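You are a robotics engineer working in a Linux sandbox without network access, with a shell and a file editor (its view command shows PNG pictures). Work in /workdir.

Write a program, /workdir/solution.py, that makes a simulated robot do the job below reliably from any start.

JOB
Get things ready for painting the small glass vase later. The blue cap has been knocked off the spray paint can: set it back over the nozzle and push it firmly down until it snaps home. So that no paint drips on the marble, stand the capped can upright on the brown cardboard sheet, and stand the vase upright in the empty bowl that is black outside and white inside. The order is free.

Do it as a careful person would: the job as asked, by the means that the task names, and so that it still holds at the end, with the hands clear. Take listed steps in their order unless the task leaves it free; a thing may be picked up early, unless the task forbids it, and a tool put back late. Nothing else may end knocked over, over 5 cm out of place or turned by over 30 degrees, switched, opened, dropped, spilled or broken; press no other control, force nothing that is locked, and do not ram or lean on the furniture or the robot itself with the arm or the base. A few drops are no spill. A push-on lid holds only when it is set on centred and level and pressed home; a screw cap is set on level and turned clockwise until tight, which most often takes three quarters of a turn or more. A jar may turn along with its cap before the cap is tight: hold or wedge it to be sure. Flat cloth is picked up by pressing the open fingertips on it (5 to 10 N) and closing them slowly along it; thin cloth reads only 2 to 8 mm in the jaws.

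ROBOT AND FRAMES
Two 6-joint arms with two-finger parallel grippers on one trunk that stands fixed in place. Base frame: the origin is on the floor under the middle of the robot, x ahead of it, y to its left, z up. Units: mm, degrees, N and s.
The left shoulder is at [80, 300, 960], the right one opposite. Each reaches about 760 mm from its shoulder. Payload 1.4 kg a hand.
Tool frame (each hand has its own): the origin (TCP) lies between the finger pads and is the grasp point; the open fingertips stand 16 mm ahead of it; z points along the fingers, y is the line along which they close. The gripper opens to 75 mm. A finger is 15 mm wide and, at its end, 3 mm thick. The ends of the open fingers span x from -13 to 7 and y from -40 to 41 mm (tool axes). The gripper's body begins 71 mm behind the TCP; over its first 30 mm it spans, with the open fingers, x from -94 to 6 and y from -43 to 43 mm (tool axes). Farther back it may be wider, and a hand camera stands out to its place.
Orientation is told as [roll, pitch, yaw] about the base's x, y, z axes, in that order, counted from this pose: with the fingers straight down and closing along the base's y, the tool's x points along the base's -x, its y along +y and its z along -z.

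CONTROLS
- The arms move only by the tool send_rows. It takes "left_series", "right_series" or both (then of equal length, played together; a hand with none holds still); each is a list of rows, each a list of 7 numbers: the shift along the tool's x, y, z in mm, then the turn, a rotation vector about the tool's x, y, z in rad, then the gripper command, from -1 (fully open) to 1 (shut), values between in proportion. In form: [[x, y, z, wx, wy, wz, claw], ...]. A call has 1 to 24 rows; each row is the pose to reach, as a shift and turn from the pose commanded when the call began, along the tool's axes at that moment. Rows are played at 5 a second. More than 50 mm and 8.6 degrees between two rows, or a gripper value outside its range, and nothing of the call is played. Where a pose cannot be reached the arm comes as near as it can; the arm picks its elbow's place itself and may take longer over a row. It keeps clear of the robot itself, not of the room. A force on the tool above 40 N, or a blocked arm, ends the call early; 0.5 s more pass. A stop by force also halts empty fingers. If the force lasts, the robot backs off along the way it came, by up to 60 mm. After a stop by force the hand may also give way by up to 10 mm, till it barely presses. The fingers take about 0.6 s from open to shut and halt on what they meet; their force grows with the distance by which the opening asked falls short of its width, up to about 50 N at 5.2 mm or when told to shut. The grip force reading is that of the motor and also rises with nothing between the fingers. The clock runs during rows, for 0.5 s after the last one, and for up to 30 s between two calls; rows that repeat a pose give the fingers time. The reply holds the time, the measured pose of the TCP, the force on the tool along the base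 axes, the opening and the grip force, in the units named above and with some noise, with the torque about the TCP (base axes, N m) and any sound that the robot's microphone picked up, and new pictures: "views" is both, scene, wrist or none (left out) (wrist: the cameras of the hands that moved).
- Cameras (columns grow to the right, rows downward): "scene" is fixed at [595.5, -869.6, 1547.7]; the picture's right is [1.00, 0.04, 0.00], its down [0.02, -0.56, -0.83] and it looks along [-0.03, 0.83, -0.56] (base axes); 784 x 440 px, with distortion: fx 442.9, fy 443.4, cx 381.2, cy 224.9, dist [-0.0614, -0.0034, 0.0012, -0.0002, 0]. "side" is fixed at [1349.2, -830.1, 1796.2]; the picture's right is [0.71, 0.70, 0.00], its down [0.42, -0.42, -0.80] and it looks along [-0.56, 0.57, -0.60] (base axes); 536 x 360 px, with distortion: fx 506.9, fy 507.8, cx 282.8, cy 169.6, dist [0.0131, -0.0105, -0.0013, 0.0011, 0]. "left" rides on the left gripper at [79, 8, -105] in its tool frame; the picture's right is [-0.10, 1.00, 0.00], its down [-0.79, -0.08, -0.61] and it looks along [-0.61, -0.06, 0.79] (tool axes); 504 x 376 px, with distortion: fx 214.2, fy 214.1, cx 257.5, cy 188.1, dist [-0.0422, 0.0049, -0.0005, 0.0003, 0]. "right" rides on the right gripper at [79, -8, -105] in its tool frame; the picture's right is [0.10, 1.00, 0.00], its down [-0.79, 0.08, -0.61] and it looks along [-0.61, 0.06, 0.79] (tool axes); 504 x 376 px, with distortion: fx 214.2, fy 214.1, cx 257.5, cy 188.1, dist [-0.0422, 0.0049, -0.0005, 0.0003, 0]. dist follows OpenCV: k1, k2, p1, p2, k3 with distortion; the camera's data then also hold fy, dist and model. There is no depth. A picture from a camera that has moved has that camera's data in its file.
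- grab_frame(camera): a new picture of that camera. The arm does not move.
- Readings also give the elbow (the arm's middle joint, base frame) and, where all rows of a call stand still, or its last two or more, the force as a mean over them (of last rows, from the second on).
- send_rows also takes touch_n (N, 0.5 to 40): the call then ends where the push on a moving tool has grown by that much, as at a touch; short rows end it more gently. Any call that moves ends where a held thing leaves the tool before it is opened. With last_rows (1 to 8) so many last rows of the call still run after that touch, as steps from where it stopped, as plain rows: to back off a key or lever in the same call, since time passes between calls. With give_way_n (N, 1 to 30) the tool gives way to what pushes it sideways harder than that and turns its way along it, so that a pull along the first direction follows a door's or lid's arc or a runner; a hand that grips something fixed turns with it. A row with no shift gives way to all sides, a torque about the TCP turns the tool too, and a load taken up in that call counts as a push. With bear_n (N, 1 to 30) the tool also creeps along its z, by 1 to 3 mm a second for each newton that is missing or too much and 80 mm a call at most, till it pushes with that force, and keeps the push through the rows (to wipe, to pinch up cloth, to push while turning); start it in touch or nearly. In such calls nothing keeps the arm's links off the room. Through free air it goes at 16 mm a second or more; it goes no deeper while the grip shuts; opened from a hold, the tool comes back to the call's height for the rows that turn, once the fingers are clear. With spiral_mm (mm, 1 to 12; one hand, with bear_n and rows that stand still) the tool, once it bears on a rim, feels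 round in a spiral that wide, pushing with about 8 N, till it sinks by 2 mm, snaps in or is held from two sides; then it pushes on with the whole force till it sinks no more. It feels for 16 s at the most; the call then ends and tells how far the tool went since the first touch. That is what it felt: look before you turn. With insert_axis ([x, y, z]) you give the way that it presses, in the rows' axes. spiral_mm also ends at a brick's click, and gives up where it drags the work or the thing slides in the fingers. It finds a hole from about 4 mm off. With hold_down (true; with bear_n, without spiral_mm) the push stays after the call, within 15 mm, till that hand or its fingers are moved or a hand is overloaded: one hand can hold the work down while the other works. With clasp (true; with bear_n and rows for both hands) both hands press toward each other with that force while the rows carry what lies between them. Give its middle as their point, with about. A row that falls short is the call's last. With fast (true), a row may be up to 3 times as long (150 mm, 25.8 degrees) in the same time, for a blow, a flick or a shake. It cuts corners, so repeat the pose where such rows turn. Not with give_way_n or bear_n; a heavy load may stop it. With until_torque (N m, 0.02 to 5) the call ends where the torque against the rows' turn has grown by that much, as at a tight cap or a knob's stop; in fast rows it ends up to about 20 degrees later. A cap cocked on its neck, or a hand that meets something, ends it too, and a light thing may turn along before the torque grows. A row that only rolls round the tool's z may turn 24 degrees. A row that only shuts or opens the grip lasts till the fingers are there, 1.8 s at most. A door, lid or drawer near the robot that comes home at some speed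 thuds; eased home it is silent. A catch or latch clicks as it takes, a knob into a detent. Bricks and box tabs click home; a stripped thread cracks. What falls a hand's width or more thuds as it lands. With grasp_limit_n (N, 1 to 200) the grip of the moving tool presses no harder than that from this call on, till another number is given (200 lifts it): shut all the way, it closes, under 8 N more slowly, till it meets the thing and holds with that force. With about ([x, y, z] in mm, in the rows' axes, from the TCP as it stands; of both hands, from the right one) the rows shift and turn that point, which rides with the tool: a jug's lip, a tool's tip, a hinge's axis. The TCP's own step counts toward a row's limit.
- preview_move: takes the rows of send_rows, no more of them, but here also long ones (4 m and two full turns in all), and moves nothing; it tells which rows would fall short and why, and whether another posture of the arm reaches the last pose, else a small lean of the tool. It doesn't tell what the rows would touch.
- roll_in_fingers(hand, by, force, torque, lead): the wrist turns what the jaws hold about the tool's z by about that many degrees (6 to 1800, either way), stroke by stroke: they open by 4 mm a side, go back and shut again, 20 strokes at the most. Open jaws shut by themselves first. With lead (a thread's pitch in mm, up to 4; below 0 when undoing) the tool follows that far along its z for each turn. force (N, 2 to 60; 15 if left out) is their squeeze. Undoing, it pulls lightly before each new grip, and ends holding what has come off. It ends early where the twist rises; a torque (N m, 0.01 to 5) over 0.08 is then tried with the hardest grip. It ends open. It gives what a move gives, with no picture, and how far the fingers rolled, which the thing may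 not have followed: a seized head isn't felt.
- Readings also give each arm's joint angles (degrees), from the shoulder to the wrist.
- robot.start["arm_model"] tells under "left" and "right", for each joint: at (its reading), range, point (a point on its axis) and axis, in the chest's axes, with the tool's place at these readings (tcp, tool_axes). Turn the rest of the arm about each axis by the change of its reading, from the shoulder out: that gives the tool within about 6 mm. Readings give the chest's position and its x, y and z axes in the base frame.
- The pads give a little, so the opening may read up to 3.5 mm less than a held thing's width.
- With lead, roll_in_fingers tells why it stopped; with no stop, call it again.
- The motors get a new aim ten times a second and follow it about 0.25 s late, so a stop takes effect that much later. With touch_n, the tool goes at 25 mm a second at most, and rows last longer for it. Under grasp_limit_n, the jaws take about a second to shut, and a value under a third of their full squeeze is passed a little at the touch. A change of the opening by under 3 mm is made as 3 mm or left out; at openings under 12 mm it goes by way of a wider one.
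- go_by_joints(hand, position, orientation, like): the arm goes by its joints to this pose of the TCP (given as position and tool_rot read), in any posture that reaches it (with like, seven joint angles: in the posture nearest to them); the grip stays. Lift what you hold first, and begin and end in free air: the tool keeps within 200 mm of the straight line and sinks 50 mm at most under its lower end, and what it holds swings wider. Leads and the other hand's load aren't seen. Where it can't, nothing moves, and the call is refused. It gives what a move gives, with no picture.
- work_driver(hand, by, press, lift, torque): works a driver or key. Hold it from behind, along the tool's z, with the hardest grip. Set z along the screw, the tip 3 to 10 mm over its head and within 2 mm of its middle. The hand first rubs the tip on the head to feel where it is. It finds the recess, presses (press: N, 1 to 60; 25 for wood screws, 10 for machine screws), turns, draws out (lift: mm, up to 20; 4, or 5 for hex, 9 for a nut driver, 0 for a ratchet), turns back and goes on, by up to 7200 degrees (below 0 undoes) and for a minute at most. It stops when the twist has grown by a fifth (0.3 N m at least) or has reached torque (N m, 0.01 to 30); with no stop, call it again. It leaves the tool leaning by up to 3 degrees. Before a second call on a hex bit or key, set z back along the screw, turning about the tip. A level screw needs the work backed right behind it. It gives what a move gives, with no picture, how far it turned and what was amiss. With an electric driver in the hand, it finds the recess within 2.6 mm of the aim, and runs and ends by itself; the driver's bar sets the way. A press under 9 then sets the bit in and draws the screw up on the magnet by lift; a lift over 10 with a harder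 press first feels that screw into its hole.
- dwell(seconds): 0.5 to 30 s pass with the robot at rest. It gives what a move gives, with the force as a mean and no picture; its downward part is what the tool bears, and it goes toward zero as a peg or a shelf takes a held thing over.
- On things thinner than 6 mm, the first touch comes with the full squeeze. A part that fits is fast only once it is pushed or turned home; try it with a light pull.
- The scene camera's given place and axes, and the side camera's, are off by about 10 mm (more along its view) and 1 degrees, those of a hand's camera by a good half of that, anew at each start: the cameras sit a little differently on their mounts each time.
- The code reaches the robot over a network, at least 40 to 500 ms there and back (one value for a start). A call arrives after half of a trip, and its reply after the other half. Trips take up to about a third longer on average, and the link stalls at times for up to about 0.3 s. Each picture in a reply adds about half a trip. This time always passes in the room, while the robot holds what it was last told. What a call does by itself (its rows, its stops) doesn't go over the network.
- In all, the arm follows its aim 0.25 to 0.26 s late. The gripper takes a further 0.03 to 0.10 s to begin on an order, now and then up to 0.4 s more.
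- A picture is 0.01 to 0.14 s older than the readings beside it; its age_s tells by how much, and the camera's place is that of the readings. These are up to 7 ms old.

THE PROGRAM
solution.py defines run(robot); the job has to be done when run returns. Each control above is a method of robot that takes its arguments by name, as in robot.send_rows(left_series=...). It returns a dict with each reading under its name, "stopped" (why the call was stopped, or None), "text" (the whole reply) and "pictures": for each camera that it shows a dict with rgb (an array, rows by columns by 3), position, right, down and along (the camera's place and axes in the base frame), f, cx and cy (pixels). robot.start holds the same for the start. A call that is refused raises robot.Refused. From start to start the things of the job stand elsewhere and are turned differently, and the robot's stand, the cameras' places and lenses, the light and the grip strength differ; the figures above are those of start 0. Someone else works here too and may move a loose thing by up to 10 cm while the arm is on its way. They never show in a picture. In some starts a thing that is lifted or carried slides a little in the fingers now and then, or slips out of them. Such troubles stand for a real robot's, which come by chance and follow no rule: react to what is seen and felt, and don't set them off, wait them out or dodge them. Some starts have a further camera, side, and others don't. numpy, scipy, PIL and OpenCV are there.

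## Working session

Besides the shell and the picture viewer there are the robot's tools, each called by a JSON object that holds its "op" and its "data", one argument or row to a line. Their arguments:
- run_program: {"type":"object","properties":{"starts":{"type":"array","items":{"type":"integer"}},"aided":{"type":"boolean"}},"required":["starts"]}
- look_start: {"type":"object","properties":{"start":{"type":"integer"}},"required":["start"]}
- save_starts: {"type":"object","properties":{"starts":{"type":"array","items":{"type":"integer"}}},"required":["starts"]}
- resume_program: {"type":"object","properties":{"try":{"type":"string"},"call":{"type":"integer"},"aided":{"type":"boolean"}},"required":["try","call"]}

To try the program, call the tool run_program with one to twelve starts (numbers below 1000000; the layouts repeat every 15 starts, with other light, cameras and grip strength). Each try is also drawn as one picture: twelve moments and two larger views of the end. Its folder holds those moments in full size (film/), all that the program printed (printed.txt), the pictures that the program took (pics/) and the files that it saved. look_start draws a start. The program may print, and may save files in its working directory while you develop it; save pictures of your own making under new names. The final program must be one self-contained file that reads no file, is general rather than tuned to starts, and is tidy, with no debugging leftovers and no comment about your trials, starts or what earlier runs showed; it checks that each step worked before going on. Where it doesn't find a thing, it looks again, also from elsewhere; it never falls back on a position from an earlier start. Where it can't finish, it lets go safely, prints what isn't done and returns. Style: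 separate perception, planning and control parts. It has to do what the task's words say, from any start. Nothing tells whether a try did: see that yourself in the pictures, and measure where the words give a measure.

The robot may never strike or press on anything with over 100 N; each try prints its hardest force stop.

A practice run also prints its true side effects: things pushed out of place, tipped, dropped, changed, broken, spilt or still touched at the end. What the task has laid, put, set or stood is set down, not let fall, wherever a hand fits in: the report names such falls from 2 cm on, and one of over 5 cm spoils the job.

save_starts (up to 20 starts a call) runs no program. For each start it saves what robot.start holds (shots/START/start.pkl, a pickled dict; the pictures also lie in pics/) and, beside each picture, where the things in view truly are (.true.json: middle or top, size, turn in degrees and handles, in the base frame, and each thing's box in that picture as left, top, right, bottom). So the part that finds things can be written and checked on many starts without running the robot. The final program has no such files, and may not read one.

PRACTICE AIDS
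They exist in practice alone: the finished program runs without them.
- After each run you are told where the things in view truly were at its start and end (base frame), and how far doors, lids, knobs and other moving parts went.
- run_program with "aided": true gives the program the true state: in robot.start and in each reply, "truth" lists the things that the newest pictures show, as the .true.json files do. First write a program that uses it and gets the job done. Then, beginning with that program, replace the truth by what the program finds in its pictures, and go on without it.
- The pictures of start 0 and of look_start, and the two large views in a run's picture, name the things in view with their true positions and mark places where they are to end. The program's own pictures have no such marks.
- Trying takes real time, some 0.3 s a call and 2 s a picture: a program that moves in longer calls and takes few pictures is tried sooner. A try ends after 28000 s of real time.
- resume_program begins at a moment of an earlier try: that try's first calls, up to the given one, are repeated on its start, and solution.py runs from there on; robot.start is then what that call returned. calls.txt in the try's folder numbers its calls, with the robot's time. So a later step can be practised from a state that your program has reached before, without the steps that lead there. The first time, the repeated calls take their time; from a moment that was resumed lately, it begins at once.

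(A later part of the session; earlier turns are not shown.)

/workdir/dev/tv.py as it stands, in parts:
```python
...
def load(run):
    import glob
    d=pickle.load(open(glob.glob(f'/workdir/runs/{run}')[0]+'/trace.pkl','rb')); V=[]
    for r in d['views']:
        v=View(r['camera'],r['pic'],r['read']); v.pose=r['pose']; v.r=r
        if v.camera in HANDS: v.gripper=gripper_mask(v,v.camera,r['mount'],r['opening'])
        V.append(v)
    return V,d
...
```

```bash
cd /workdir/dev; cat p4_ctl.py p5_job.py
```

```text
# ======================================================================================
# Control
# ======================================================================================

OPEN, SHUT = -1.0, 1.0
NO_LOAD = np.zeros(3), np.zeros(3)


class Setback(Exception):
    """A step did not go as planned; its text tells what was seen or felt."""


class Link:
    """The connection to the robot, with its newest readings and what its microphone has heard."""

    def __init__(self, robot):
        self.robot, self.readings, self.heard = robot, robot.start, []

    def call(self, name, **arguments):
        try:
            reply = getattr(self.robot, name)(**arguments)
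        except self.robot.Refused as refusal:
            raise Setback(f"{name} was refused: {refusal}") from None
        if "left_position" in reply:
            self.readings = reply
        self.heard += [line for line in reply["text"].splitlines() if line.startswith("heard")]
        return reply

    def read_pose(self, hand):
        axes = euler("xyz", self.readings[hand + "_tool_rot"]) @ FINGERS_DOWN
        return Pose(np.array(self.readings[hand + "_position"], float), axes)

    def opening(self, hand):
        return self.readings[hand + "_opening"]

    def view(self, camera):
        if camera in HANDS:
            self.call("dwell", seconds=0.5)
        picture = self.call("grab_frame", camera=camera)["pictures"][camera]
        return View(camera, picture, self.read_pose(camera) if camera in HANDS else None)


class Arm:
    """Moves one hand between true poses, making up for its error, its friction and its load.

    The joints are springs, so a force is made by commanding them past the pose that they hold.
    """

    FRICTION = np.array([0.25, 0.55, 0.65, 0.75, 0.3, 0.25])  # degrees by which a joint trails

    def __init__(self, link, hand, errors):
        self.link, self.hand, self.errors, self.linkage = link, hand, errors, LINKAGE[hand]
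        self.command, self.claw = link.read_pose(hand), OPEN
        self.adrift = False  # after a stop the commanded pose is only roughly known
        self.bias = np.zeros(6)
        self.load = NO_LOAD  # a point in the tool frame, and the force on it

    @property
    def pose(self):
        return self.linkage.true_pose(self.link.read_pose(self.hand), self.errors[self.hand])

    @property
    def joints(self):
        return self.linkage.inverse(self.link.read_pose(self.hand))

    def joints_for(self, pose):
        return self.linkage.joints_for(pose, self.errors[self.hand])

    def give(self, q, point, force):
        return self.linkage.give(q + self.errors[self.hand][:6], point, force)

    def play(self, commands, **options):
        while np.linalg.norm(commands[0].p - self.command.p) > 45 or angle_between(commands[0], self.command) > 8:
            self.play([between(self.command, commands[0], 0.3)])
        steps = [relative(self.command, command) for command in commands]
        series = [[*map(float, step.p), *map(float, turn_of(step.R)), self.claw] for step in steps]
        reply = self.link.call("send_rows", **{self.hand + "_series": series}, **options)
        self.command = commands[-1]
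        if reply["stopped"] or "out of reach" in reply["text"]:
            self.command, self.adrift = self.link.read_pose(self.hand), True
            raise Setback(reply["stopped"] or f"the {self.hand} hand fell short of a pose")

    def move(self, target, speed=150):
        """One straight move with soft ends, at about `speed` mm/s."""
        here = self.pose
        seconds = max(np.linalg.norm(target.p - here.p) / speed, angle_between(here, target) / 24)
        count = max(1, int(np.ceil(5 * seconds)) + (seconds > 0.2))
        if count > 24:
            self.move(between(here, target, 0.5), speed)
            return self.move(target, speed)
        t = np.arange(1, count + 1) / count
        path = [self.joints] + [self.joints_for(between(here, target, share))
                                for share in t - 0.08 * np.sin(2 * np.pi * t)]
        lead, commands = np.zeros(6), []
        for before, q in zip(path, path[1:]):
            lead = np.clip(lead + 10 * (q - before), -1, 1)
            commands.append(self.linkage.forward(q + self.bias + lead * self.FRICTION - self.give(q, *self.load)))
        self.play(commands)

    def settle(self, target, speed=150, across=1.2, height=3.0):
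        """Move, then correct till the hand is within the tolerances (mm) and about a degree."""
        for _ in range(6):
            self.move(target, speed)
            miss = self.joints_for(target) - self.joints
            self.bias = np.clip(self.bias + 0.25 * miss.clip(-1, 1), -1.5, 1.5)
            here = self.pose
            if (gap(here.p, target.p) < across and abs(here.p[2] - target.p[2]) < height
                    and angle_between(here, target) < 1):
                break

    def lift(self, height, point, weight):
        """Raise a thing that hangs at `point` (tool frame), and learn its weight from the sag."""
        target = shifted(self.pose, height * UP)
        for _ in range(4):
            self.load = point, -weight * UP
            self.move(target, 40)
            per_newton = self.give(self.joints, point, -UP)
            extra = (self.joints - self.joints_for(target)) @ per_newton / (per_newton @ per_newton)
            if abs(extra) < 0.6:
                break
            weight = np.clip(weight + extra, 0, 7)

    def push(self, point, forces):
        """Hold the pose and bear down at `point` (tool frame) with each of the forces in turn."""
        q = self.joints
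        self.play([self.linkage.forward(q + self.bias - self.give(q, point, force * UP)) for force in forces])

    def grip(self, claw, force=200):
        self.claw = claw
        self.play([self.command] * 8, grasp_limit_n=force)

    def take_bearings(self):
        """After a stop: command the pose outright, so that it is known again."""
        if self.adrift:
            self.command = self.linkage.forward(self.joints - self.give(self.joints, *self.load))
            angles = Rotation.from_matrix(self.command.R @ FINGERS_DOWN).as_euler("xyz", degrees=True)
            self.link.call("go_by_joints", hand=self.hand, position=self.command.p.tolist(),
                           orientation=angles.tolist(), like=list(self.link.readings[self.hand + "_joint angles"]))
            self.adrift, self.bias = False, np.zeros(6)


# ======================================================================================
# The job
# ======================================================================================

MOUNT_POSES = (310, 0, 1220, 72), (310, 20, 1230, 80), (310, -15, 1200, 62)
SURVEY_POSES = (330, 15, 1160, 55), (300, 35, 1170, 43), (250, 8, 1140, 32)
SECOND_LOOK_POSES = (360, 42, 1165, 52), (380, 22, 1165, 45), (330, -10, 1160, 45)


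class Hand:
    """What one hand can do with its eye on the work: fetch a thing, carry it and set it down."""

    def __init__(self, link, scene, planner, name):
        self.link, self.scene, self.planner, self.name = link, scene, planner, name
        self.arm = Arm(link, name, scene.errors)
        self.thing = self.held = None  # what it holds, and that thing's pose in the tool frame
        self.origin = None  # where that thing was picked up

    def look(self):
        return self.scene.view(self.name)

    def rise(self):
        """From wherever it starts, come up in front of the counter and learn the camera's mount."""
        x, y, z = self.arm.pose.p
        self.arm.move(Pose(np.array([min(x, 330), y, max(z, 1010)]), tool_axes(0, 12)))
        self.arm.move(polar(self.name, 250, 0, 1140, 33))
        for pose in MOUNT_POSES:
            self.arm.move(polar(self.name, *pose))
            if self.scene.learn_mount(self.name):
                break

    def look_from(self, poses):
        views = []
        for pose in poses:
            self.arm.move(pose)
            views.append(self.look())
        self.park()
        return views

    def travel(self, goal, speed=150):
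        hull = np.concatenate([HAND_HULL, hull_of(self.thing, self.held)]) if self.thing else HAND_HULL
        for pose in self.planner.route(self.name, self.arm.pose, goal, self.thing, hull):
            self.arm.move(pose, speed)

    def is_low(self):
        return self.arm.pose.p[2] < perch(self.name).p[2] - 40

    def back_out(self):
        here = self.arm.pose
        way = Way(self.name, 0, azimuth_of(here.R[:, 2]))
        self.arm.move(Pose(pose_at(way, here.p, 85, 10).p, here.R), 70)

    def park(self):
        if self.is_low():
            self.travel(perch(self.name, self.arm.pose.p))
        if np.linalg.norm(self.arm.pose.p - perch(self.name).p) > 15:
            self.arm.move(perch(self.name))

    def watch(self, thing, limit=20, view=None):
        """Look again for a thing that the hand is making for."""
        moved = self.scene.spot(thing, view or self.look())
        if moved is None:
            del self.scene.poses[thing]
            raise Setback(f"the {thing.name} is not where it was")
        if moved > limit:
            raise Setback(f"the {thing.name} is {moved:.0f} mm from where it was")

    def fetch(self, thing, way):
        grip, poses = GRIPS[thing], self.scene.poses
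        self.arm.move(perch(self.name, poses[thing].p))
        self.travel(grasp_pose(way, thing, poses[thing].p, *grip.run_in[0]))
        self.watch(thing, 30)
        for stop in grip.run_in[1:]:
            move = self.arm.settle if stop[0] < 80 else self.arm.move
            move(grasp_pose(way, thing, poses[thing].p, *stop), 70)
            self.watch(thing)
        if np.linalg.norm(self.arm.pose.p - grasp_pose(way, thing, poses[thing].p).p) > 3:
            self.arm.settle(grasp_pose(way, thing, poses[thing].p), 40)
        self.arm.grip(SHUT, grip.force)
        held = relative(self.arm.pose, Pose(poses[thing].p, euler("z", way.azimuth)))
        self.thing, self.held, self.origin = thing, Pose(held.p * [1, 0, 1], held.R), poses[thing].p
        self.check_grip()
        self.arm.lift(CARRY_HEIGHT, self.held.p + self.held.R[:, 2] * 0.4 * thing.height, grip.weight)
        self.check_hold()

    def holds(self):
        low, high = GRIPS[self.thing].openings
        return low < self.link.opening(self.name) < high

    def check_grip(self):
        if not self.holds():
            raise Setback(f"the jaws read {self.link.opening(self.name):.0f} mm, not the {self.thing.name}'s width")

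    def check_hold(self):
        """Make sure that the thing is still held and see how it sits now; gives the picture."""
        view = self.look()
        self.check_grip()
        pose = self.scene.in_hand(self.thing, view, compose(self.arm.pose, self.held), GRIPS[self.thing].height)
        if pose:
            self.held = relative(self.arm.pose, pose)
        return view

    def holding_at(self, way, place, back=0, up=0):
        """The hand's pose that has the held thing upright behind and above a place."""
        foot, axes = pose_at(way, place, back, up)
        axes = righting(axes @ self.held.R[:, 2]) @ axes
        return Pose(foot - axes @ self.held.p, axes)

    def way_to(self, place, above):
        pitch = np.degrees(np.arccos(-self.held.R[2, 2]))
        merit, way = self.planner.setting(self.name, pitch, self.thing, place, above)
        if merit < -10:
            raise Setback(f"the hand cannot take the {self.thing.name} to its place as it holds it")
        return way

    def set_down(self, way, place):
        """Lower the thing till what is below bears it, then let go and back out."""
        point, force = self.arm.load
        lowest = place[2] - 25
        while True:
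            self.arm.move(self.holding_at(way, place), 25)
            before = self.arm.pose.p[2]
            self.arm.push(point, np.linspace(force[2], 1.5, 7)[1:])
            sunk = before - self.arm.pose.p[2]
            if sunk < 6:
                break
            place = place - sunk * UP
            if place[2] < lowest:
                raise Setback(f"nothing bears the {self.thing.name}")
        self.arm.push(point, [0])
        self.scene.poses[self.thing] = upright(compose(self.arm.pose, self.held), 0)
        self.release()
        self.back_out()

    def carry_to(self, place):
        """Take the held thing to a free place and stand it there."""
        way = self.way_to(place, CARRY_HEIGHT)
        self.travel(self.holding_at(way, place, up=CARRY_HEIGHT), 90)
        self.check_hold()
        self.arm.settle(self.holding_at(way, place, up=15), 40, across=3)
        self.set_down(way, place)

    def release(self):
        self.thing, self.held, self.arm.load = None, None, NO_LOAD
        self.arm.grip(OPEN)

    def recover(self):
        """After a setback: put back what is still held, and come clear with the jaws open."""
        if self.thing:
            self.link.call("dwell", seconds=1)
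            if not self.holds():
                self.scene.poses.pop(self.thing, None)
                self.thing, self.held, self.arm.load = None, None, NO_LOAD
        self.arm.take_bearings()
        if self.thing:
            self.arm.move(shifted(self.arm.pose, CARRY_HEIGHT * UP), 40)
            self.carry_to(self.origin)
        elif self.arm.claw != OPEN or self.is_low():
            self.release()
            self.back_out()
        self.park()


class Job:
    """The three goals, each worked towards from whatever state the things are in."""

    ATTEMPTS = 7

    def __init__(self, robot):
        self.link = Link(robot)
        self.scene = Scene(self.link)
        self.planner = Planner(self.scene)
        self.hands = {name: Hand(self.link, self.scene, self.planner, name) for name in HANDS}
        self.can = CAN  # CAPPED once the cap sits on it

    def fixed_views(self):
        return [self.scene.view(camera) for camera in self.scene.fixed]

    def look_about(self, poses):
        return [view for name, hand in self.hands.items()
                for view in hand.look_from([polar(name, *pose) for pose in poses])] + self.fixed_views()

    def survey(self):
        for hand in self.hands.values():
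            hand.rise()
        views = self.look_about(SURVEY_POSES)
        self.scene.calibrate(views)
        for thing in (SHEET, VASE):
            self.scene.search(thing, views)

    def place_of(self, thing):
        """Where a thing stands; if that is not known, it is looked for from several sides."""
        for poses in (SURVEY_POSES, SECOND_LOOK_POSES):
            if thing not in self.scene.poses:
                self.scene.search(thing, self.look_about(poses))
        if thing not in self.scene.poses:
            raise Setback(f"the {thing.name} is nowhere to be seen")
        return self.scene.poses[thing].p

    def glance(self, *things):
        """Look from above whether things are still in their places; gives the picture."""
        place = self.place_of(things[0])
        name = nearer_hand(place)
        view, = self.hands[name].look_from([overlook(name, place)])
        for thing in things:
            if thing in self.scene.poses and self.scene.spot(thing, view) is None:
                del self.scene.poses[thing]
            self.place_of(thing)
        return view

    def fetch(self, thing, target, above):
        """Pick a thing up so that it can go to a target, by way of a stopover if need be; gives the hand."""
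        way = self.planner.grasp(thing, self.place_of(thing), target, above)
        if not way:
            stopover = self.planner.stopover(thing, self.place_of(thing), target, above)
            if stopover is None:
                raise Setback(f"no hand can take the {thing.name} where it stands")
            self.move(thing, stopover)
            return self.fetch(thing, target, above)
        hand = self.hands[way.hand]
        hand.fetch(thing, way)
        return hand

    def move(self, thing, place):
        hand = self.fetch(thing, place, CARRY_HEIGHT)
        hand.carry_to(place)
        hand.watch(thing)
        hand.park()

    def seat(self):
        return self.place_of(CAN) + CAP_SEAT * UP

    def bring_can_in_reach(self):
        """Have the can where it can be capped, and in the middle of the sheet if that is such a place."""
        can, cap, _ = map(self.place_of, (CAN, CAP, SHEET))
        sheet = self.scene.poses[SHEET]
        spot = self.planner.capping_spot(sheet)
        if spot is not None and gap(spot, can) < 25 and self.planner.can_be_capped(can, 6):
            return
        settled = spot is None or in_middle(sheet, can) or not in_middle(sheet, spot)
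        if settled and self.planner.can_be_capped(can, 10) and self.planner.grasp(CAP, cap, self.seat(), NOZZLE_CLEARANCE):
            return
        if spot is None:
            raise Setback("there is no place in reach to cap the can")
        self.move(CAN, spot)

    def put_cap_on(self):
        hand = self.fetch(CAP, self.seat(), NOZZLE_CLEARANCE)
        way = hand.way_to(self.seat(), NOZZLE_CLEARANCE)
        hand.travel(hand.holding_at(way, self.seat(), 80, NOZZLE_CLEARANCE), 110)
        hand.watch(CAN, 25, hand.check_hold())
        hand.arm.settle(hand.holding_at(way, self.seat(), 45, NOZZLE_CLEARANCE), 50, across=3, height=2.5)
        for up in (NOZZLE_CLEARANCE, 28, 14, 6):
            hand.arm.settle(hand.holding_at(way, self.seat(), up=up), 40, across=1.2 if up < 20 else 3)
            self.scene.spot(CAN, hand.check_hold(), 12)
        hand.set_down(way, self.seat())
        if not self.scene.cap_on_can(hand.look()):
            del self.scene.poses[CAP]
            raise Setback("the cap does not sit level on the can")
        self.scene.join_cap()
        self.can = CAPPED

    def has_snapped(self):
        return any("snap" in sound for sound in self.link.heard)

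    def press_cap(self):
        def top():
            return self.place_of(CAPPED) + CAPPED.height * UP

        way = self.planner.press(top())
        if not way:
            raise Setback("no hand can press on the cap")
        hand = self.hands[way.hand]
        hand.travel(press_pose(way, top(), 70, 20))
        hand.arm.grip(0.5)
        hand.watch(CAPPED)
        hand.arm.settle(press_pose(way, top(), up=12), 60, across=2)
        hand.watch(CAPPED)
        hand.arm.settle(press_pose(way, top(), up=5), 20, across=1.5)
        hand.arm.move(press_pose(way, top(), up=-1), 15)
        for force in range(24, HARDEST_PRESS + 1, 4):
            hand.arm.push(FINGERTIP, np.r_[np.linspace(0, force, 11)[1:], [force] * 4, np.linspace(force, 1, 10)[1:]])
            if self.has_snapped():
                break
        hand.arm.move(press_pose(way, top(), up=20), 40)
        hand.back_out()
        hand.arm.grip(OPEN)
        hand.watch(CAPPED)
        hand.park()
        if not self.has_snapped():
            self.scene.part_cap()
            self.can = CAN
            raise Setback("the cap did not snap home")

    def cap_can(self):
        if self.can is CAN:
            self.bring_can_in_reach()
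            self.put_cap_on()
        self.press_cap()

    def can_on_sheet(self):
        self.glance(SHEET, self.can)
        return in_middle(self.scene.poses[SHEET], self.place_of(self.can))

    def stand_can_on_sheet(self):
        if not self.can_on_sheet():
            self.move(self.can, self.place_of(SHEET) + SHEET_SIZE[2] * UP)
            if not self.can_on_sheet():
                raise Setback("the can is off the middle of the sheet")

    def stand_vase_in_bowl(self):
        def floor():
            return self.place_of(BOWL) + BOWL_FLOOR * UP

        self.glance(BOWL)
        hand = self.fetch(VASE, floor(), RIM_CLEARANCE)
        way = hand.way_to(floor(), RIM_CLEARANCE)
        hand.travel(hand.holding_at(way, floor(), 70, RIM_CLEARANCE), 90)
        self.scene.spot(BOWL, hand.check_hold(), 12)
        for up in (RIM_CLEARANCE, 20):
            hand.arm.settle(hand.holding_at(way, floor(), up=up), 50, across=2)
            self.scene.spot(BOWL, hand.check_hold(), 12)
            for view in self.fixed_views():
                self.scene.sight(BOWL, view)
        hand.set_down(way, floor())
        hand.park()
        if not self.scene.vase_in_bowl([self.glance(BOWL)] + self.fixed_views()):
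            del self.scene.poses[VASE]
            raise Setback("the vase is not seen standing in the bowl")

    def attempt(self, goal):
        """Work towards a goal, again after each setback; gives the last setback if it is not reached."""
        for _ in range(self.ATTEMPTS):
            try:
                return goal()
            except Setback as setback:
                reason = str(setback)
                print(reason)
            for hand in self.hands.values():
                try:
                    hand.recover()
                except Setback as setback:
                    print(setback)
        return reason


def run(robot):
    job = Job(robot)
    job.survey()
    for goal in (job.cap_can, job.stand_can_on_sheet, job.stand_vase_in_bowl):
        if reason := job.attempt(goal):
            print("Not done:", reason)
```

```bash
cd /workdir/dev; cat trace.py tr.sh build.sh tv.py calls.py; ls; ls ../runs | tail -20
```

```text
"""Development wrapper: runs main.run with recording and a trace."""
import sys; sys.path.insert(0,'/workdir/dev')
import main as M, pickle, time, numpy as np, functools
np.set_printoptions(precision=1,suppress=True,linewidth=200)
N={'can':'spray paint can','capped can':'spray paint can','cap':'lid','bowl':'cereal bowl','vase':'bud vase','sheet':'scrap cardboard sheet'}
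LOG=open('trace.txt','w'); VIEWS=[]; STATE={}
def log(*a): print(*a,file=LOG,flush=True)
class Rec:
    def __init__(s,robot):
        s.r=robot; s.start=robot.start; s.Refused=robot.Refused; s.n=0; s.t=0; s.truth={}; s.calls=[]; s.upd(robot.start)
    def upd(s,r):
        for t in r.get('truth',[]): s.truth[t['name']]=t
    def __getattr__(s,n):
        f=getattr(s.r,n)
        def g(**k):
            r=f(**k); s.upd(r); s.n+=1; s.t=r.get('time',s.t); s.calls.append((n,k,{a:b for a,b in r.items() if a!='pictures'}))
            if n=='grab_frame': STATE['pic']=r['pictures'][k['camera']]
            ex=[l for l in r['text'].split('\n') if not l.startswith(('time','left_','right_','chest','taken','stops so')) and 'allow a turn' not in l]
            if ex: log('   >>',s.n,s.t,ex); print('>>',s.n,ex)
            return r
        return g
def tr(name):
    t=STATE['rec'].truth.get(N[name])
    return '' if not t or 'centre' not in t else f"T {t['centre'][0]:.0f},{t['centre'][1]:.0f},{t.get('foot_top_z',[0])[0]:.0f} /{t.get('tilt')}"
def wrap(cls,name,after=None,before=None):
    f=getattr(cls,name)
    @functools.wraps(f)
    def g(*a,**k):
        if before: before(*a,**k)
        r=f(*a,**k)
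        if after: after(r,*a,**k)
        return r
    setattr(cls,name,g)
def P(p): return None if p is None else f'{p.p} lean {p.R[:2,2]*57.3}'
def fmt(x): return x.name if isinstance(x,M.Thing) else f'{x.hand} p{x.pitch:.0f} a{x.azimuth:.0f}' if isinstance(x,M.Way) else '' if isinstance(x,(M.View,M.Pose,list)) else str(np.round(x,1)) if isinstance(x,(np.ndarray,float)) else str(x)[:20]
def sup(r,*a,**k): STATE['sup']=max(STATE.get('sup',0),r.support if r else 0)
def clr(*a,**k): STATE['sup']=0; STATE['riv']=''
wrap(M,'fit_pose',sup)
wrap(M,'match_glass',lambda r,*a,**k:STATE.update(sup=r[1],gl=r[0].p))
wrap(M,'find_glass',lambda r,*a,**k:STATE.update(riv=' rival %.2f %s'%(r[1],r[0][:2])))
def kept(r,s,c):
    VIEWS.append(dict(n=STATE['rec'].n,camera=c,pic=STATE['pic'],pose=r.pose,read=r.read,mount=s.mounts.get(c),opening=s.link.opening(c) if c in M.HANDS else None,truth={k:STATE['rec'].truth.get(v) for k,v in N.items()},poses={t.name:p for t,p in s.poses.items()},level=s.level))
wrap(M.Scene,'view',kept)
wrap(M.Scene,'sight',lambda r,s,t,v,*a,**k:log(f"    v{len(VIEWS)-1} {v.camera[:2]} sight",t.name,'%.2f'%STATE['sup'],r and r.p,tr(t.name),STATE['riv']),clr)
wrap(M.Scene,'vase_in_bowl',lambda r,s,*a:log('    vase_in_bowl',r,STATE['riv'],tr('vase')),clr)
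wrap(M.Planner,'route',lambda r,s,h,a,b,t,*k:len(r)>1 and log('    route',t and t.name,a.p.round(),*[p.p.round() for p in r]))
wrap(M.Scene,'in_hand',lambda r,s,t,v,e,*a:log(f"    v{len(VIEWS)-1} in_hand",t.name,'sup %.2f'%STATE['sup'],P(r),r and r.p-e.p,'o',s.link.opening(v.camera),tr(t.name)),clr)
wrap(M.Scene,'search',lambda r,s,t,*a:log('  search',t.name,s.poses[t].p if t in s.poses else None,tr(t.name),STATE['riv']),clr)
wrap(M.Scene,'calibrate',lambda r,s,*a:log('  cal',round(s.level,1),{h:s.errors[h] for h in M.HANDS},[(t.name,p.p[:2],tr(t.name)[:22]) for t,p in s.poses.items()]))
wrap(M.Scene,'cap_on_can',lambda r,s,*a:log('    cap_on_can',r,tr('cap')))
wrap(M.Arm,'lift',lambda r,s,*a:log('    lifted w %.1f'%-s.load[1][2],'bias',s.bias))
def pushb(s,*a): STATE['z']=s.pose.p
wrap(M.Arm,'push',lambda r,s,p,f:log('    push %.1f'%max(f),s.pose.p-STATE['z']),pushb)
for cls in(M.Job,M.Hand):
    for n in [n for n in vars(cls) if not n.startswith('_') and callable(getattr(cls,n)) and n not in('look','holding_at','check_grip','check_hold','watch','place_of','way_to','look_about','travel','back_out','release','is_low','look_from','fixed_views','seat','has_snapped','cap_can','can_on_sheet','holds','attempt','recover','park','rise')]:
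        wrap(cls,n,before=lambda s,*a,n=n,cls=cls,**k:log('' if cls is M.Job else '  ',n,getattr(s,'name',''),*map(fmt,a),f"[call {STATE['rec'].n} t {STATE['rec'].t} cpu {time.process_time():.0f}]"))
M.print=lambda *a:(log('PRINT',*a),print(*a))
def run(robot):
    rec=STATE['rec']=Rec(robot)
    try: M.run(rec)
    finally:
        pickle.dump(dict(views=VIEWS,calls=rec.calls),open('trace.pkl','wb')); log('END',*[f'{n}: {tr(n)};' for n in N if n!='capped can'],'cpu %.0f'%time.process_time())
#!/bin/sh
# usage: tr.sh run start [from] [to]
sed 's/np.float64//g; s/array//g; s/  */ /g' /workdir/runs/$1_start$2/trace.txt | grep -v '^ holds' | cut -c1-150 | sed -n "${3:-1},${4:-400}p"
cd /workdir/dev; cat p[0-9]_*.py > main.py
from dbg import *
def load(run):
    import glob
    d=pickle.load(open(glob.glob(f'/workdir/runs/{run}')[0]+'/trace.pkl','rb')); V=[]
    for r in d['views']:
        v=View(r['camera'],r['pic'],r['read']); v.pose=r['pose']; v.r=r
        if v.camera in HANDS: v.gripper=gripper_mask(v,v.camera,r['mount'],r['opening'])
        V.append(v)
    return V,d
def tpos(v,n):
    t=v.r['truth'][n]; return np.array([*t['centre'][:2],t['foot_top_z'][0]])
def crop(v,p,items,H=116,k=3,m=14,size=None):
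    uv=v.project(np.array([p+[x,y,z] for x in(-36,36) for y in(-36,36) for z in(0,H)])); b=np.r_[uv.min(0)-m,uv.max(0)+m]
    im=overlay(v,items,k,b)
    if size: s=size/im.shape[0]; im=cv2.resize(im,None,fx=s,fy=s,interpolation=cv2.INTER_AREA if s<1 else cv2.INTER_CUBIC)[:size]
    return im
def grid(rows):
    rows=[np.hstack([cv2.copyMakeBorder(i,0,max(j.shape[0] for j in r)-i.shape[0],0,3,cv2.BORDER_CONSTANT) for i in r]) for r in rows]; W=max(r.shape[1] for r in rows)
    return np.vstack([cv2.copyMakeBorder(r,0,3,0,W-r.shape[1],cv2.BORDER_CONSTANT) for r in rows])
import sys,pickle,glob,numpy as np
np.set_printoptions(precision=1,suppress=True,linewidth=200)
d=pickle.load(open(glob.glob(f'/workdir/runs/{sys.argv[1]}')[0]+'/trace.pkl','rb')); h=sys.argv[2]; name=sys.argv[3]
for i in range(int(sys.argv[4]),int(sys.argv[5])+1):
    n,k,r=d['calls'][i-1]
    t=[x for x in r.get('truth',[]) if name in x['name']]
    rows=k.get(h+'_series')
    print(i,n[:5],r.get('time'),len(rows) if rows else '',r.get(h+'_position'),r.get(h+'_tool_rot'),'F',r.get(h+'_contact_force'),'o',r.get(h+'_opening'),r.get(h+'_grip_force'),(t[0].get('centre'),t[0].get('tilt')) if t else '',(r['stopped'] or '')[:30])
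V.pkl
__pycache__
a1.png
a1.py
a2.py
a3.py
a4.py
a5.py
a6.py
a7.py
build.sh
cache
calls.py
dbg.py
kin.py
layouts.pkl
main.py
p0_head.py
p1_see.py
p2_cal.py
p2_scene.py
p3_plan.py
p4_ctl.py
p5_job.py
plot.py
poses.pkl
rec.py
rig.py
sheet.py
t1.py
t10.py
t11.py
t12.py
t13.py
t14.py
t2.py
t3.py
t4.py
t5.py
t6.py
t7.py
t8.py
t9.py
tr.sh
trace.py
tv.py
vaseviews.pkl
vis.py
x1.py
x2.py
x3.py
x4.py
x5.py
x6.py
008_start2
009_start2
010_start4
011_start4
012_start4
013_start4
014_start4
015_start4
016_start0
016_start1
016_start11
016_start13
016_start3
016_start7
017_start0
017_start1
017_start11
017_start5
017_start7
017_start8
```

```bash
cd /workdir/dev; for s in 1 7; do echo == $s; sh tr.sh 017 $s | sed -n '/^ stand_vase/,$p'; done; echo == 11; sh tr.sh 017 11 | head -90
```

```text
== 1
 stand_vase_in_bowl [call 149 t 231.9 cpu 67]
 glance bowl [call 149 t 231.9 cpu 67]
 v32 le sight bowl 1.00 [692.4 51.6 910.6] T 696,52,910 /0 
 fetch vase [692.4 51.6 918.6] 80.0 [call 153 t 237.7 cpu 67]
 fetch left vase left p79 a-27 [call 153 t 237.7 cpu 67]
 v33 le sight vase 0.59 [489.3 82.4 912. ] T 488,81,910 /0 rival 0.58 [492. 81.]
 v34 le sight vase 0.60 [492.6 82.8 912. ] T 488,81,910 /0 rival 0.60 [493.3 82.4]
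 v35 le sight vase 0.60 [497.2 80.1 912. ] T 488,81,910 /0 rival 0.60 [497.6 79.8]
 v36 le sight vase 0.60 [494.4 80.6 913.6] T 488,81,910 /0 rival 0.58 [492.2 82.1]
 v37 le sight vase 0.55 [495. 81.4 913.6] T 488,81,910 /0 rival 0.56 [494.4 81.6]
 lifted w 0.8 bias [-0. 0. -0.1 -0. -0.1 -0. ]
 v38 in_hand vase sup 0.57 [493.3 81.8 940.2] lean [ 0.6 -0.2] [-0.4 -0.7 2. ] o 35.4 T 487,80,934 /1
 route vase [ 490. 84. 1027.] [ 490. 84. 1085.] [ 556. 82. 1085.] [ 622. 80. 1085.] [ 622. 80. 1085.]
 v39 in_hand vase sup 0.60 [629.6 74.8 995.9] lean [-1.9 1. ] [ 2.7 -1.4 -1.9] o 35.1 T 620,73,990 /1
 v39 le sight bowl 0.00 None T 696,52,910 /0 
 v40 in_hand vase sup 0.58 [ 693.5 51.3 1000. ] lean [-1.8 0.9] [ 2. -1.1 0.1] o 35.1 T 684,48,992 /3
 v40 le sight bowl 0.00 None T 696,52,910 /0 
 v42 sc sight bowl 0.87 [693. 53.1 909.1] T 696,52,910 /0 
 v42 si sight bowl 0.86 [691. 51.5 907. ] T 696,52,910 /0 
 v43 in_hand vase sup 0.33 [686.1 54.5 939.3] lean [ 3.3 -2. ] [-6.1 3.3 0.2] o 35.1 T 685,49,930 /5
 v43 le sight bowl 0.00 None T 696,52,910 /0 
 v45 sc sight bowl 0.79 [695.7 57.5 904.5] T 696,52,910 /0 
 v45 si sight bowl 0.88 [691.5 51.6 907.9] T 696,52,910 /0 
 set_down left left p79 a-21 [692.4 51.6 918.6] [call 192 t 298.5 cpu 84]
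 push 1.5 [-0.5 -0.5 -1.1]
 push 0.0 [ 0.2 -0.3 1. ]
 glance bowl [call 199 t 317.0 cpu 85]
 v46 le sight bowl 1.00 [692.6 51.6 910.3] T 696,52,910 /0 
 vase_in_bowl True rival 0.54 [681.6 48.6] T 685,50,918 /0
END can: T 595,-343,913 /0; cap: T 595,-343,1068 /0; bowl: T 696,52,910 /0; vase: T 685,50,918 /0; sheet: T 645,-345,910 /0; cpu 85
== 7
 stand_vase_in_bowl [call 193 t 280.2 cpu 63]
 glance bowl [call 193 t 280.2 cpu 63]
 v41 le sight bowl 0.99 [715.8 254.6 907.2] T 711,260,910 /0 
 fetch vase [715.8 254.6 915.2] 80.0 [call 197 t 284.5 cpu 63]
 fetch left vase left p79 a-10 [call 197 t 284.5 cpu 63]
 v42 le sight vase 0.52 [540.6 217.5 905.5] T 534,220,910 /0 rival 0.50 [540. 218.]
 v43 le sight vase 0.62 [540.4 216.5 908.7] T 534,220,910 /0 rival 0.47 [548.6 214.5]
 v44 le sight vase 0.65 [538.2 219. 908.7] T 534,220,910 /0 rival 0.65 [538.4 218.5]
 v45 le sight vase 0.62 [535.9 220.6 911.9] T 534,220,910 /0 rival 0.52 [543.2 218. ]
 v46 le sight vase 0.58 [535.9 220.6 911.9] T 534,220,910 /0 rival 0.59 [535.9 220.6]
 lifted w 1.5 bias [-0. -0.1 0.1 -0.2 -0. -0.1]
 v47 in_hand vase sup 0.61 [541.1 218.7 946.1] lean [-0.9 0.2] [ 2.3 -0.6 0. ] o 29.5 T 537,219,942 /3
 route vase [ 534. 220. 1032.] [ 534. 220. 1081.] [ 587. 240. 1081.] [ 640. 260. 1081.] [ 640. 260. 1081.]
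 v48 in_hand vase sup 0.65 [ 645.1 258.9 1003.8] lean [ 0.9 -0.3] [-3. 0.5 -0. ] o 29.5 T 643,258,998 /3
 v48 le sight bowl 0.49 None T 711,260,910 /0 
 v49 in_hand vase sup 0.65 [716.7 252.9 996.2] lean [-0.6 0.1] [0. 0. 0.] o 29.5 T 713,253,990 /2
 v49 le sight bowl 0.00 None T 711,260,910 /0 
 v51 sc sight bowl 0.88 [711.2 251.6 912.2] T 711,260,910 /0 
 v51 si sight bowl 0.00 None T 711,260,910 /0 
 v52 in_hand vase sup 0.11 None None o 29.5 T 712,253,929 /3
 v52 le sight bowl 0.00 None T 711,260,910 /0 
 v54 sc sight bowl 0.77 [711.2 252.2 912. ] T 711,260,910 /0 
 v54 si sight bowl 0.74 [712.5 257.4 911.2] T 711,260,910 /0 
 set_down left left p79 a-4 [715.8 254.6 915.2] [call 239 t 346.8 cpu 81]
 push 1.5 [-0. 0.2 -1. ]
 push 0.0 [-0.2 0. 1.5]
 glance bowl [call 246 t 363.7 cpu 81]
 v55 le sight bowl 1.00 [714.8 254.8 907.7] T 711,260,910 /0 
 vase_in_bowl True rival 0.49 [718.8 247.8] T 713,251,918 /0
END can: T 711,-313,913 /0; cap: T 711,-313,1068 /0; bowl: T 711,260,910 /0; vase: T 713,251,918 /0; sheet: T 713,-317,910 /0; cpu 82
== 11
 survey [call 0 t 0 cpu 1]
 cal 910.9 {'left': ([-0.5, -1.1, 2. , 0.5, 0.8, -0.2, -1.2, -2. , 5.1]), 'right': ([-0.3, -0.1, -0.6, 1.3, -1.3, 0.7, 1.4, 0.6, -2. ])} [('can', ([55
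 search sheet [ 479.4 -223.7 912.3] T 483,-223,910 /0 
 search vase [381. 236. 910.9] T 389,234,910 /0 rival 0.31 [381. 236.]
 bring_can_in_reach [call 32 t 38.9 cpu 59]
 move can [ 479.4 -223.6 915.8] [call 32 t 38.9 cpu 59]
 fetch can [ 479.4 -223.6 915.8] 28 [call 32 t 38.9 cpu 59]
 fetch right can right p70 a33 [call 32 t 38.9 cpu 59]
 v8 ri sight can 0.90 [560.8 26.6 911.3] T 563,25,910 /0 
 v9 ri sight can 0.92 [561.7 26.7 911.3] T 563,25,910 /0 
 v10 ri sight can 0.93 [562.1 27.5 911.8] T 563,25,910 /0 
 v11 ri sight can 0.93 [563.1 27.2 911.6] T 563,25,910 /0 
 v12 ri sight can 0.75 [562.7 26.7 912.3] T 563,25,910 /0 
 lifted w 4.0 bias [-0. 0.1 -0.1 -0. 0. 0. ]
 v13 in_hand can sup 0.72 [562.2 26.4 935.1] lean [0.3 0.2] [-0. 0.5 -0.2] o 65.1 T 563,25,929 /1
 carry_to right [ 479.4 -223.6 915.8] [call 53 t 94.1 cpu 60]
 v14 in_hand can sup 0.79 [ 478.2 -225. 934.3] lean [0.1 0.4] [ 1.3 -1. -4.4] o 65.1 T 478,-226,932 /0
 set_down right right p70 a10 [ 479.4 -223.6 915.8] [call 57 t 100.7 cpu 60]
 push 1.5 [-0.8 0.5 -1.8]
 push 0.0 [0.1 0. 0.5]
 v15 ri sight can 0.91 [ 479.3 -222.7 913.3] T 480,-225,913 /0 
 put_cap_on [call 66 t 115.1 cpu 60]
 fetch cap [ 479.3 -222.7 1068.8] 50.5 [call 66 t 115.1 cpu 60]
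 fetch right cap right p50 a51 [call 66 t 115.1 cpu 60]
 v16 ri sight cap 1.00 [415. 132.4 913.3] T 420,130,910 /0 
 v17 ri sight cap 1.00 [418.5 131.3 913.2] T 420,130,910 /0 
 v18 ri sight cap 1.00 [419.2 131.5 913.5] T 420,130,910 /0 
 v19 ri sight cap 0.95 [419.7 132.2 913.4] T 420,130,910 /0 
 v20 ri sight cap 1.00 [418.1 133.1 913.9] T 420,130,910 /0 
 lifted w 0.1 bias [-0. -0. 0.1 -0. 0. 0. ]
 v21 in_hand cap sup 0.87 [418.5 129.1 938.7] lean [ 0.6 -0.2] [-1.6 -1.5 -0.1] o 59.3 T 421,129,934 /1
 v22 in_hand cap sup 0.81 [ 400.3 -237.9 1120.2] lean [1.2 0.2] [ 1.4 -0.4 -0.3] o 59.3 T 402,-238,1120 /0
 v22 ri sight can 0.93 [ 477. -223.1 914.5] T 480,-225,913 /0 
 v23 in_hand cap sup 0.83 [ 475.5 -223.9 1119.5] lean [ 0.7 -0.1] [-0.3 -0.1 -0.1] o 59.3 T 477,-224,1119 /0
 v23 ri sight can 0.00 None T 480,-225,913 /0 
 v24 in_hand cap sup 0.99 [ 478.1 -222.2 1096.6] lean [-0.5 0. ] [0.6 0.7 0.1] o 63.6 T 479,-225,1095 /1
 v24 ri sight can 0.93 [ 478.1 -222. 914.7] T 480,-225,913 /0 
 v25 in_hand cap sup 0.99 [ 478.2 -222.6 1083.6] lean [-0.2 0. ] [-0.1 -0. 0. ] o 63.6 T 479,-224,1082 /1
 v25 ri sight can 0.95 [ 478. -222.6 914.7] T 480,-225,913 /0 
 v26 in_hand cap sup 0.99 [ 478.5 -222.7 1073.5] lean [ 0.1 -0. ] [ 0.1 0. -0. ] o 63.6 T 479,-223,1073 /0
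 v26 ri sight can 0.95 [ 478.5 -223.6 914.5] T 480,-225,913 /0 
 set_down right right p50 a10 [ 478.5 -223.6 1070. ] [call 107 t 164.4 cpu 62]
 push 1.5 [-1. 0.6 -0.7]
 push 0.0 [-0.1 0.6 0.4]
 v27 ri sight can 0.96 [ 476.6 -220.9 914.4] T 480,-224,913 /0 
 cap_on_can True T 479,-224,1069 /0
 press_cap [call 114 t 174.1 cpu 62]
 v28 ri sight capped can 0.98 [ 477.9 -222.9 913.4] T 480,-224,913 /0 
 v29 ri sight capped can 0.92 [ 478.5 -223.7 913.9] T 480,-224,913 /0 
 >> 124 191.4 ['heard: snap']
 push 24.0 [-2. 0.2 -1.6]
 v30 ri sight capped can 0.89 [ 477.7 -222.6 912.2] T 480,-224,913 /0 
 stand_can_on_sheet [call 130 t 200.6 cpu 63]
 glance sheet capped can [call 130 t 200.6 cpu 63]
 >> 131 202.4 ['right hand out of reach, approached as far as the arm can: row 6 (row 6: joint 4 at its end (1 is at the shoulder); short by 4.0 mm an
PRINT the right hand fell short of a pose
 stand_can_on_sheet [call 133 t 205.3 cpu 63]
 glance sheet capped can [call 133 t 205.3 cpu 63]
 >> 134 207.3 ['right hand out of reach, approached as far as the arm can: row 6 (row 6: joint 4 at its end (1 is at the shoulder); short by 5.0 mm an
PRINT the right hand fell short of a pose
 stand_can_on_sheet [call 136 t 210.0 cpu 63]
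 glance sheet capped can [call 136 t 210.0 cpu 63]
 >> 137 211.9 ['right hand out of reach, approached as far as the arm can: row 6 (row 6: joint 4 at its end (1 is at the shoulder); short by 4.0 mm an
PRINT the right hand fell short of a pose
 stand_can_on_sheet [call 139 t 214.5 cpu 63]
 glance sheet capped can [call 139 t 214.5 cpu 63]
 >> 140 216.4 ['right hand out of reach, approached as far as the arm can: row 6 (row 6: joint 4 at its end (1 is at the shoulder); short by 4.0 mm an
PRINT the right hand fell short of a pose
 stand_can_on_sheet [call 142 t 219.1 cpu 63]
 glance sheet capped can [call 142 t 219.1 cpu 63]
 >> 143 220.9 ['right hand out of reach, approached as far as the arm can: row 6 (row 6: joint 4 at its end (1 is at the shoulder); short by 5.0 mm an
PRINT the right hand fell short of a pose
 stand_can_on_sheet [call 145 t 223.6 cpu 63]
 glance sheet capped can [call 145 t 223.6 cpu 63]
 >> 146 225.5 ['right hand out of reach, approached as far as the arm can: row 6 (row 6: joint 4 at its end (1 is at the shoulder); short by 5.0 mm an
PRINT the right hand fell short of a pose
 stand_can_on_sheet [call 148 t 228.3 cpu 63]
 glance sheet capped can [call 148 t 228.3 cpu 63]
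 >> 149 230.2 ['right hand out of reach, approached as far as the arm can: row 6 (row 6: joint 4 at its end (1 is at the shoulder); short by 5.0 mm an
PRINT the right hand fell short of a pose
PRINT Not done: the right hand fell short of a pose
 stand_vase_in_bowl [call 151 t 232.9 cpu 63]
 glance bowl [call 151 t 232.9 cpu 63]
 v31 le sight bowl 1.00 [538. 241.7 911.4] T 546,240,910 /0 
 fetch vase [538. 241.7 919.4] 80.0 [call 155 t 237.3 cpu 63]
 fetch left vase left p70 a1 [call 155 t 237.3 cpu 64]
 v32 le sight vase 0.52 [381. 235. 909.3] T 389,234,910 /0 rival 0.52 [379. 235.]
 v33 le sight vase 0.65 [381. 236. 909.3] T 389,234,910 /0 rival 0.65 [381. 236.]
 v34 le sight vase 0.63 [381. 237. 907.7] T 389,234,910 /0 rival 0.61 [379. 237.]
 v35 le sight vase 0.62 [383.6 238. 907.7] T 389,234,910 /0 rival 0.62 [384. 238.]
```

```bash
cd /workdir/dev; for s in 5 8 11; do echo == $s; sh tr.sh 017 $s | sed -n '/^ stand_vase/,$p' | grep -v 'route\|push'; done; python3 -c "
import json
d=json.load(open('/workdir/shots/0/pics/'+[f for f in __import__('os').listdir('/workdir/shots/0/pics') if f.endswith('true.json')][0]))
for t in (d if isinstance(d,list) else d.get('things',d)): print(t)
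" 2>&1 | cut -c1-400
```

```text
== 5
 stand_vase_in_bowl [call 144 t 199.9 cpu 63]
 glance bowl [call 144 t 199.9 cpu 63]
 v32 le sight bowl 0.96 [676.7 164. 907.9] T 671,164,910 /0 
 fetch vase [676.7 164. 915.9] 80.0 [call 148 t 204.1 cpu 63]
 fetch left vase left p79 a-25 [call 148 t 204.1 cpu 63]
 v33 le sight vase 0.50 [532.1 192.3 908.9] T 520,191,910 /0 rival 0.50 [532. 193.]
 v34 le sight vase 0.52 [531.6 191.4 912.1] T 520,191,910 /0 rival 0.40 [535.1 189.3]
 v35 le sight vase 0.59 [529.7 193.5 910.5] T 520,191,910 /0 rival 0.58 [529.6 193.4]
 v36 le sight vase 0.55 [527.3 194.7 912.1] T 520,191,910 /0 rival 0.55 [525.7 195.5]
 v37 le sight vase 0.48 [527.3 194.7 912.1] T 520,191,910 /0 rival 0.49 [526.3 195.7]
 lifted w 1.5 bias [-0. -0. -0.1 0.1 -0.1 0.1]
 v38 in_hand vase sup 0.51 [532.9 190.9 944.9] lean [-2.4 1.1] [ 3.8 -1.1 0.1] o 35.1 T 522,190,941 /1
 v39 in_hand vase sup 0.59 [612.2 179.6 998.7] lean [-2.6 0.8] [ 2.4 0.2 -1.9] o 35.1 T 599,174,997 /2
 v39 le sight bowl 0.00 None T 671,164,910 /0 
 v40 in_hand vase sup 0.60 [676.5 163.7 997.7] lean [-0.2 -0. ] [0. 0. 0.] o 35.1 T 666,158,993 /5
 v40 le sight bowl 0.00 None T 671,164,910 /0 
 v42 sc sight bowl 0.61 [678.6 164.4 901.1] T 671,164,910 /0 
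 v42 si sight bowl 0.83 [674.4 165.8 907.5] T 671,164,910 /0 
 v43 in_hand vase sup 0.26 None None o 35.1 T 666,157,934 /4
 v43 le sight bowl 0.00 None T 671,164,910 /0 
 v45 sc sight bowl 0.00 None T 671,164,910 /0 
 v45 si sight bowl 0.82 [674.2 165.6 906.4] T 671,164,910 /0 
 set_down left left p76 a-12 [676.7 164. 915.9] [call 190 t 259.1 cpu 80]
 glance bowl [call 197 t 274.9 cpu 80]
 v46 le sight bowl 0.96 [676.2 166.2 908.4] T 671,164,910 /0 
 vase_in_bowl True rival 0.44 [671.2 161.2] T 664,160,918 /0
END can: T 596,-343,913 /0; cap: T 596,-343,1068 /0; bowl: T 671,164,910 /0; vase: T 664,160,918 /0; sheet: T 645,-345,910 /0; cpu 80
== 8
 stand_vase_in_bowl [call 147 t 231.2 cpu 65]
 glance bowl [call 147 t 231.2 cpu 65]
 v32 le sight bowl 0.92 [752.5 139.9 910.2] T 751,143,910 /0 
 fetch vase [752.5 139.9 918.2] 80.0 [call 151 t 236.2 cpu 65]
 fetch left vase left p79 a-10 [call 151 t 236.2 cpu 65]
 v33 le sight vase 0.56 [599.8 206.9 911.7] T 596,207,910 /0 rival 0.57 [602. 206.]
 v34 le sight vase 0.56 [605.3 206.8 911.7] T 596,207,910 /0 rival 0.57 [605.8 206.9]
 v35 le sight vase 0.59 [605.5 207.7 911.7] T 596,207,910 /0 rival 0.59 [607.3 206.8]
 v36 le sight vase 0.70 [602.9 208.3 913.3] T 596,207,910 /0 rival 0.60 [600.5 207.7]
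 v37 le sight vase 0.53 [603.1 209.3 914.9] T 596,207,910 /0 rival 0.52 [602.9 210.3]
 lifted w 1.5 bias [-0. 0.1 -0.1 -0.1 -0. -0. ]
 v38 in_hand vase sup 0.41 [606.6 207. 946.7] lean [-0.7 0.1] [ 0.8 -0.2 0. ] o 34.7 T 600,209,940 /3
 v39 in_hand vase sup 0.37 [ 689.3 156.8 1001.1] lean [-2.4 0.8] [ 4.7 -0.5 0.1] o 34.7 T 679,158,993 /3
 v39 le sight bowl 0.00 None T 751,143,910 /0 
 v40 in_hand vase sup 0.43 [759.3 140.4 996.5] lean [-3.8 1.1] [ 6.1 -0.9 0.2] o 34.7 T 747,141,985 /4
 v40 le sight bowl 0.00 None T 751,143,910 /0 
 v42 sc sight bowl 0.87 [747.3 141.1 910.5] T 751,143,910 /0 
 v42 si sight bowl 0.00 None T 751,143,910 /0 
 v43 in_hand vase sup 0.27 None None o 34.6 T 744,142,929 /7
 v43 le sight bowl 0.00 None T 751,143,910 /0 
 v45 sc sight bowl 0.85 [747.5 141.1 910.5] T 751,143,910 /0 
 v45 si sight bowl 0.00 None T 751,143,910 /0 
 set_down left left p79 a-13 [752.5 139.9 918.2] [call 194 t 299.9 cpu 81]
 glance bowl [call 201 t 318.0 cpu 82]
 v46 le sight bowl 1.00 [751.8 140.4 909.5] T 751,143,910 /0 
 vase_in_bowl True rival 0.36 [738.8 144.4] T 740,146,918 /0
END can: T 619,-345,913 /0; cap: T 619,-345,1068 /0; bowl: T 751,143,910 /0; vase: T 740,146,918 /0; sheet: T 648,-348,910 /0; cpu 82
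== 11
 stand_vase_in_bowl [call 151 t 232.9 cpu 63]
 glance bowl [call 151 t 232.9 cpu 63]
 v31 le sight bowl 1.00 [538. 241.7 911.4] T 546,240,910 /0 
 fetch vase [538. 241.7 919.4] 80.0 [call 155 t 237.3 cpu 63]
 fetch left vase left p70 a1 [call 155 t 237.3 cpu 64]
 v32 le sight vase 0.52 [381. 235. 909.3] T 389,234,910 /0 rival 0.52 [379. 235.]
 v33 le sight vase 0.65 [381. 236. 909.3] T 389,234,910 /0 rival 0.65 [381. 236.]
 v34 le sight vase 0.63 [381. 237. 907.7] T 389,234,910 /0 rival 0.61 [379. 237.]
 v35 le sight vase 0.62 [383.6 238. 907.7] T 389,234,910 /0 rival 0.62 [384. 238.]
 v36 le sight vase 0.63 [381. 238. 910.9] T 389,234,910 /0 rival 0.52 [386.6 238. ]
 lifted w 1.5 bias [-0. 0. -0. 0.1 0. -0. ]
 v37 in_hand vase sup 0.70 [385.7 236.8 944. ] lean [-1. 0.3] [1.6 0. 0. ] o 37.8 T 390,233,942 /1
 v38 in_hand vase sup 0.66 [ 465.4 249.6 1000.8] lean [ 1.7 -0.2] [-3.8 0.5 0. ] o 37.8 T 475,245,998 /0
 v38 le sight bowl 0.69 [537.8 244.9 910.7] T 546,240,910 /0 
 v39 in_hand vase sup 0.65 [ 535.9 243.9 1000.1] lean [ 1.8 -0.2] [-2.3 0.3 0. ] o 37.8 T 546,237,995 /2
 v39 le sight bowl 0.77 [538.6 246. 912. ] T 546,240,910 /0 
 v41 sc sight bowl 0.83 [537.7 244.4 909.1] T 546,240,910 /0 
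 v41 si sight bowl 0.86 [538.7 231.6 919.8] T 546,240,910 /0 
 v42 in_hand vase sup 0.32 [535.2 246.1 939.4] lean [ 2.1 -0.3] [-3. 0.4 0.1] o 37.8 T 549,241,932 /3
 v42 le sight bowl 0.00 None T 546,240,910 /0 
 v44 sc sight bowl 0.76 [534.7 238. 914.6] T 546,240,910 /0 
 v44 si sight bowl 0.87 [538.7 230.6 920.7] T 546,240,910 /0 
 set_down left left p70 a-7 [538.6 246. 920. ] [call 195 t 293.7 cpu 81]
 glance bowl [call 202 t 309.4 cpu 81]
 v45 le sight bowl 0.99 [537.6 241.3 911.5] T 546,240,910 /0 
 vase_in_bowl True rival 0.61 [547.6 242.3] T 557,240,918 /0
END can: T 480,-224,913 /0; cap: T 480,-224,1068 /0; bowl: T 546,240,910 /0; vase: T 557,240,918 /0; sheet: T 483,-223,910 /0; cpu 81
{'name': 'spray paint can', 'centre': [724.0, -92.0, 998.0], 'size': [66.0, 66.0, 177.0], 'yaw': 108.0, 'tilt': 0, 'foot_top_z': [910.0, 1087.0], 'box': [303, 161, 331, 228]}
{'name': 'spray card', 'top': [655.0, -349.0, 913.0], 'size': [200.0, 160.0], 'yaw': -175.0}
{'name': 'bud vase', 'centre': [530.0, 47.0, 968.0], 'size': [70.0, 68.0, 116.0], 'yaw': 87.0, 'tilt': 0, 'foot_top_z': [910.0, 1026.0], 'box': [286, 129, 310, 170]}
{'name': 'cereal bowl', 'centre': [770.0, 229.0, 944.0], 'size': [150.0, 148.0, 68.0], 'yaw': 3.0, 'tilt': 0, 'foot_top_z': [910.0, 978.0], 'box': [378, 139, 432, 181]}
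{'name': 'scrap cardboard sheet', 'centre': [655.0, -349.0, 912.0], 'size': [360.0, 300.0, 4.0], 'yaw': -175.0, 'tilt': 0, 'foot_top_z': [910.0, 913.0], 'box': [123, 195, 320, 343]}
{'name': 'lid', 'centre': [620.0, -20.0, 933.0], 'size': [68.0, 68.0, 46.0], 'yaw': -90.0, 'tilt': 0, 'foot_top_z': [910.0, 956.0], 'box': [292, 170, 304, 197]}
{'name': 'left pot cupboard door', 'centre': [552.0, 381.0, 484.0], 'handles': [[503.0, 197.0, 745.0]], 'moves': 'turns', 'axis': [0.0, 0.0, -1.0], 'pivot': [543.0, 601.0, 484.0], 'now': 0.0, 'shut_open': [0.0, 108.0]}
{'name': 'spray button', 'centre': [724.0, -92.0, 1096.0], 'moves': 'slides', 'axis': [0.0, 0.0, -1.0], 'now': -0.0, 'shut_open': [0.0, 3.0], 'box': [315, 158, 321, 165]}
```

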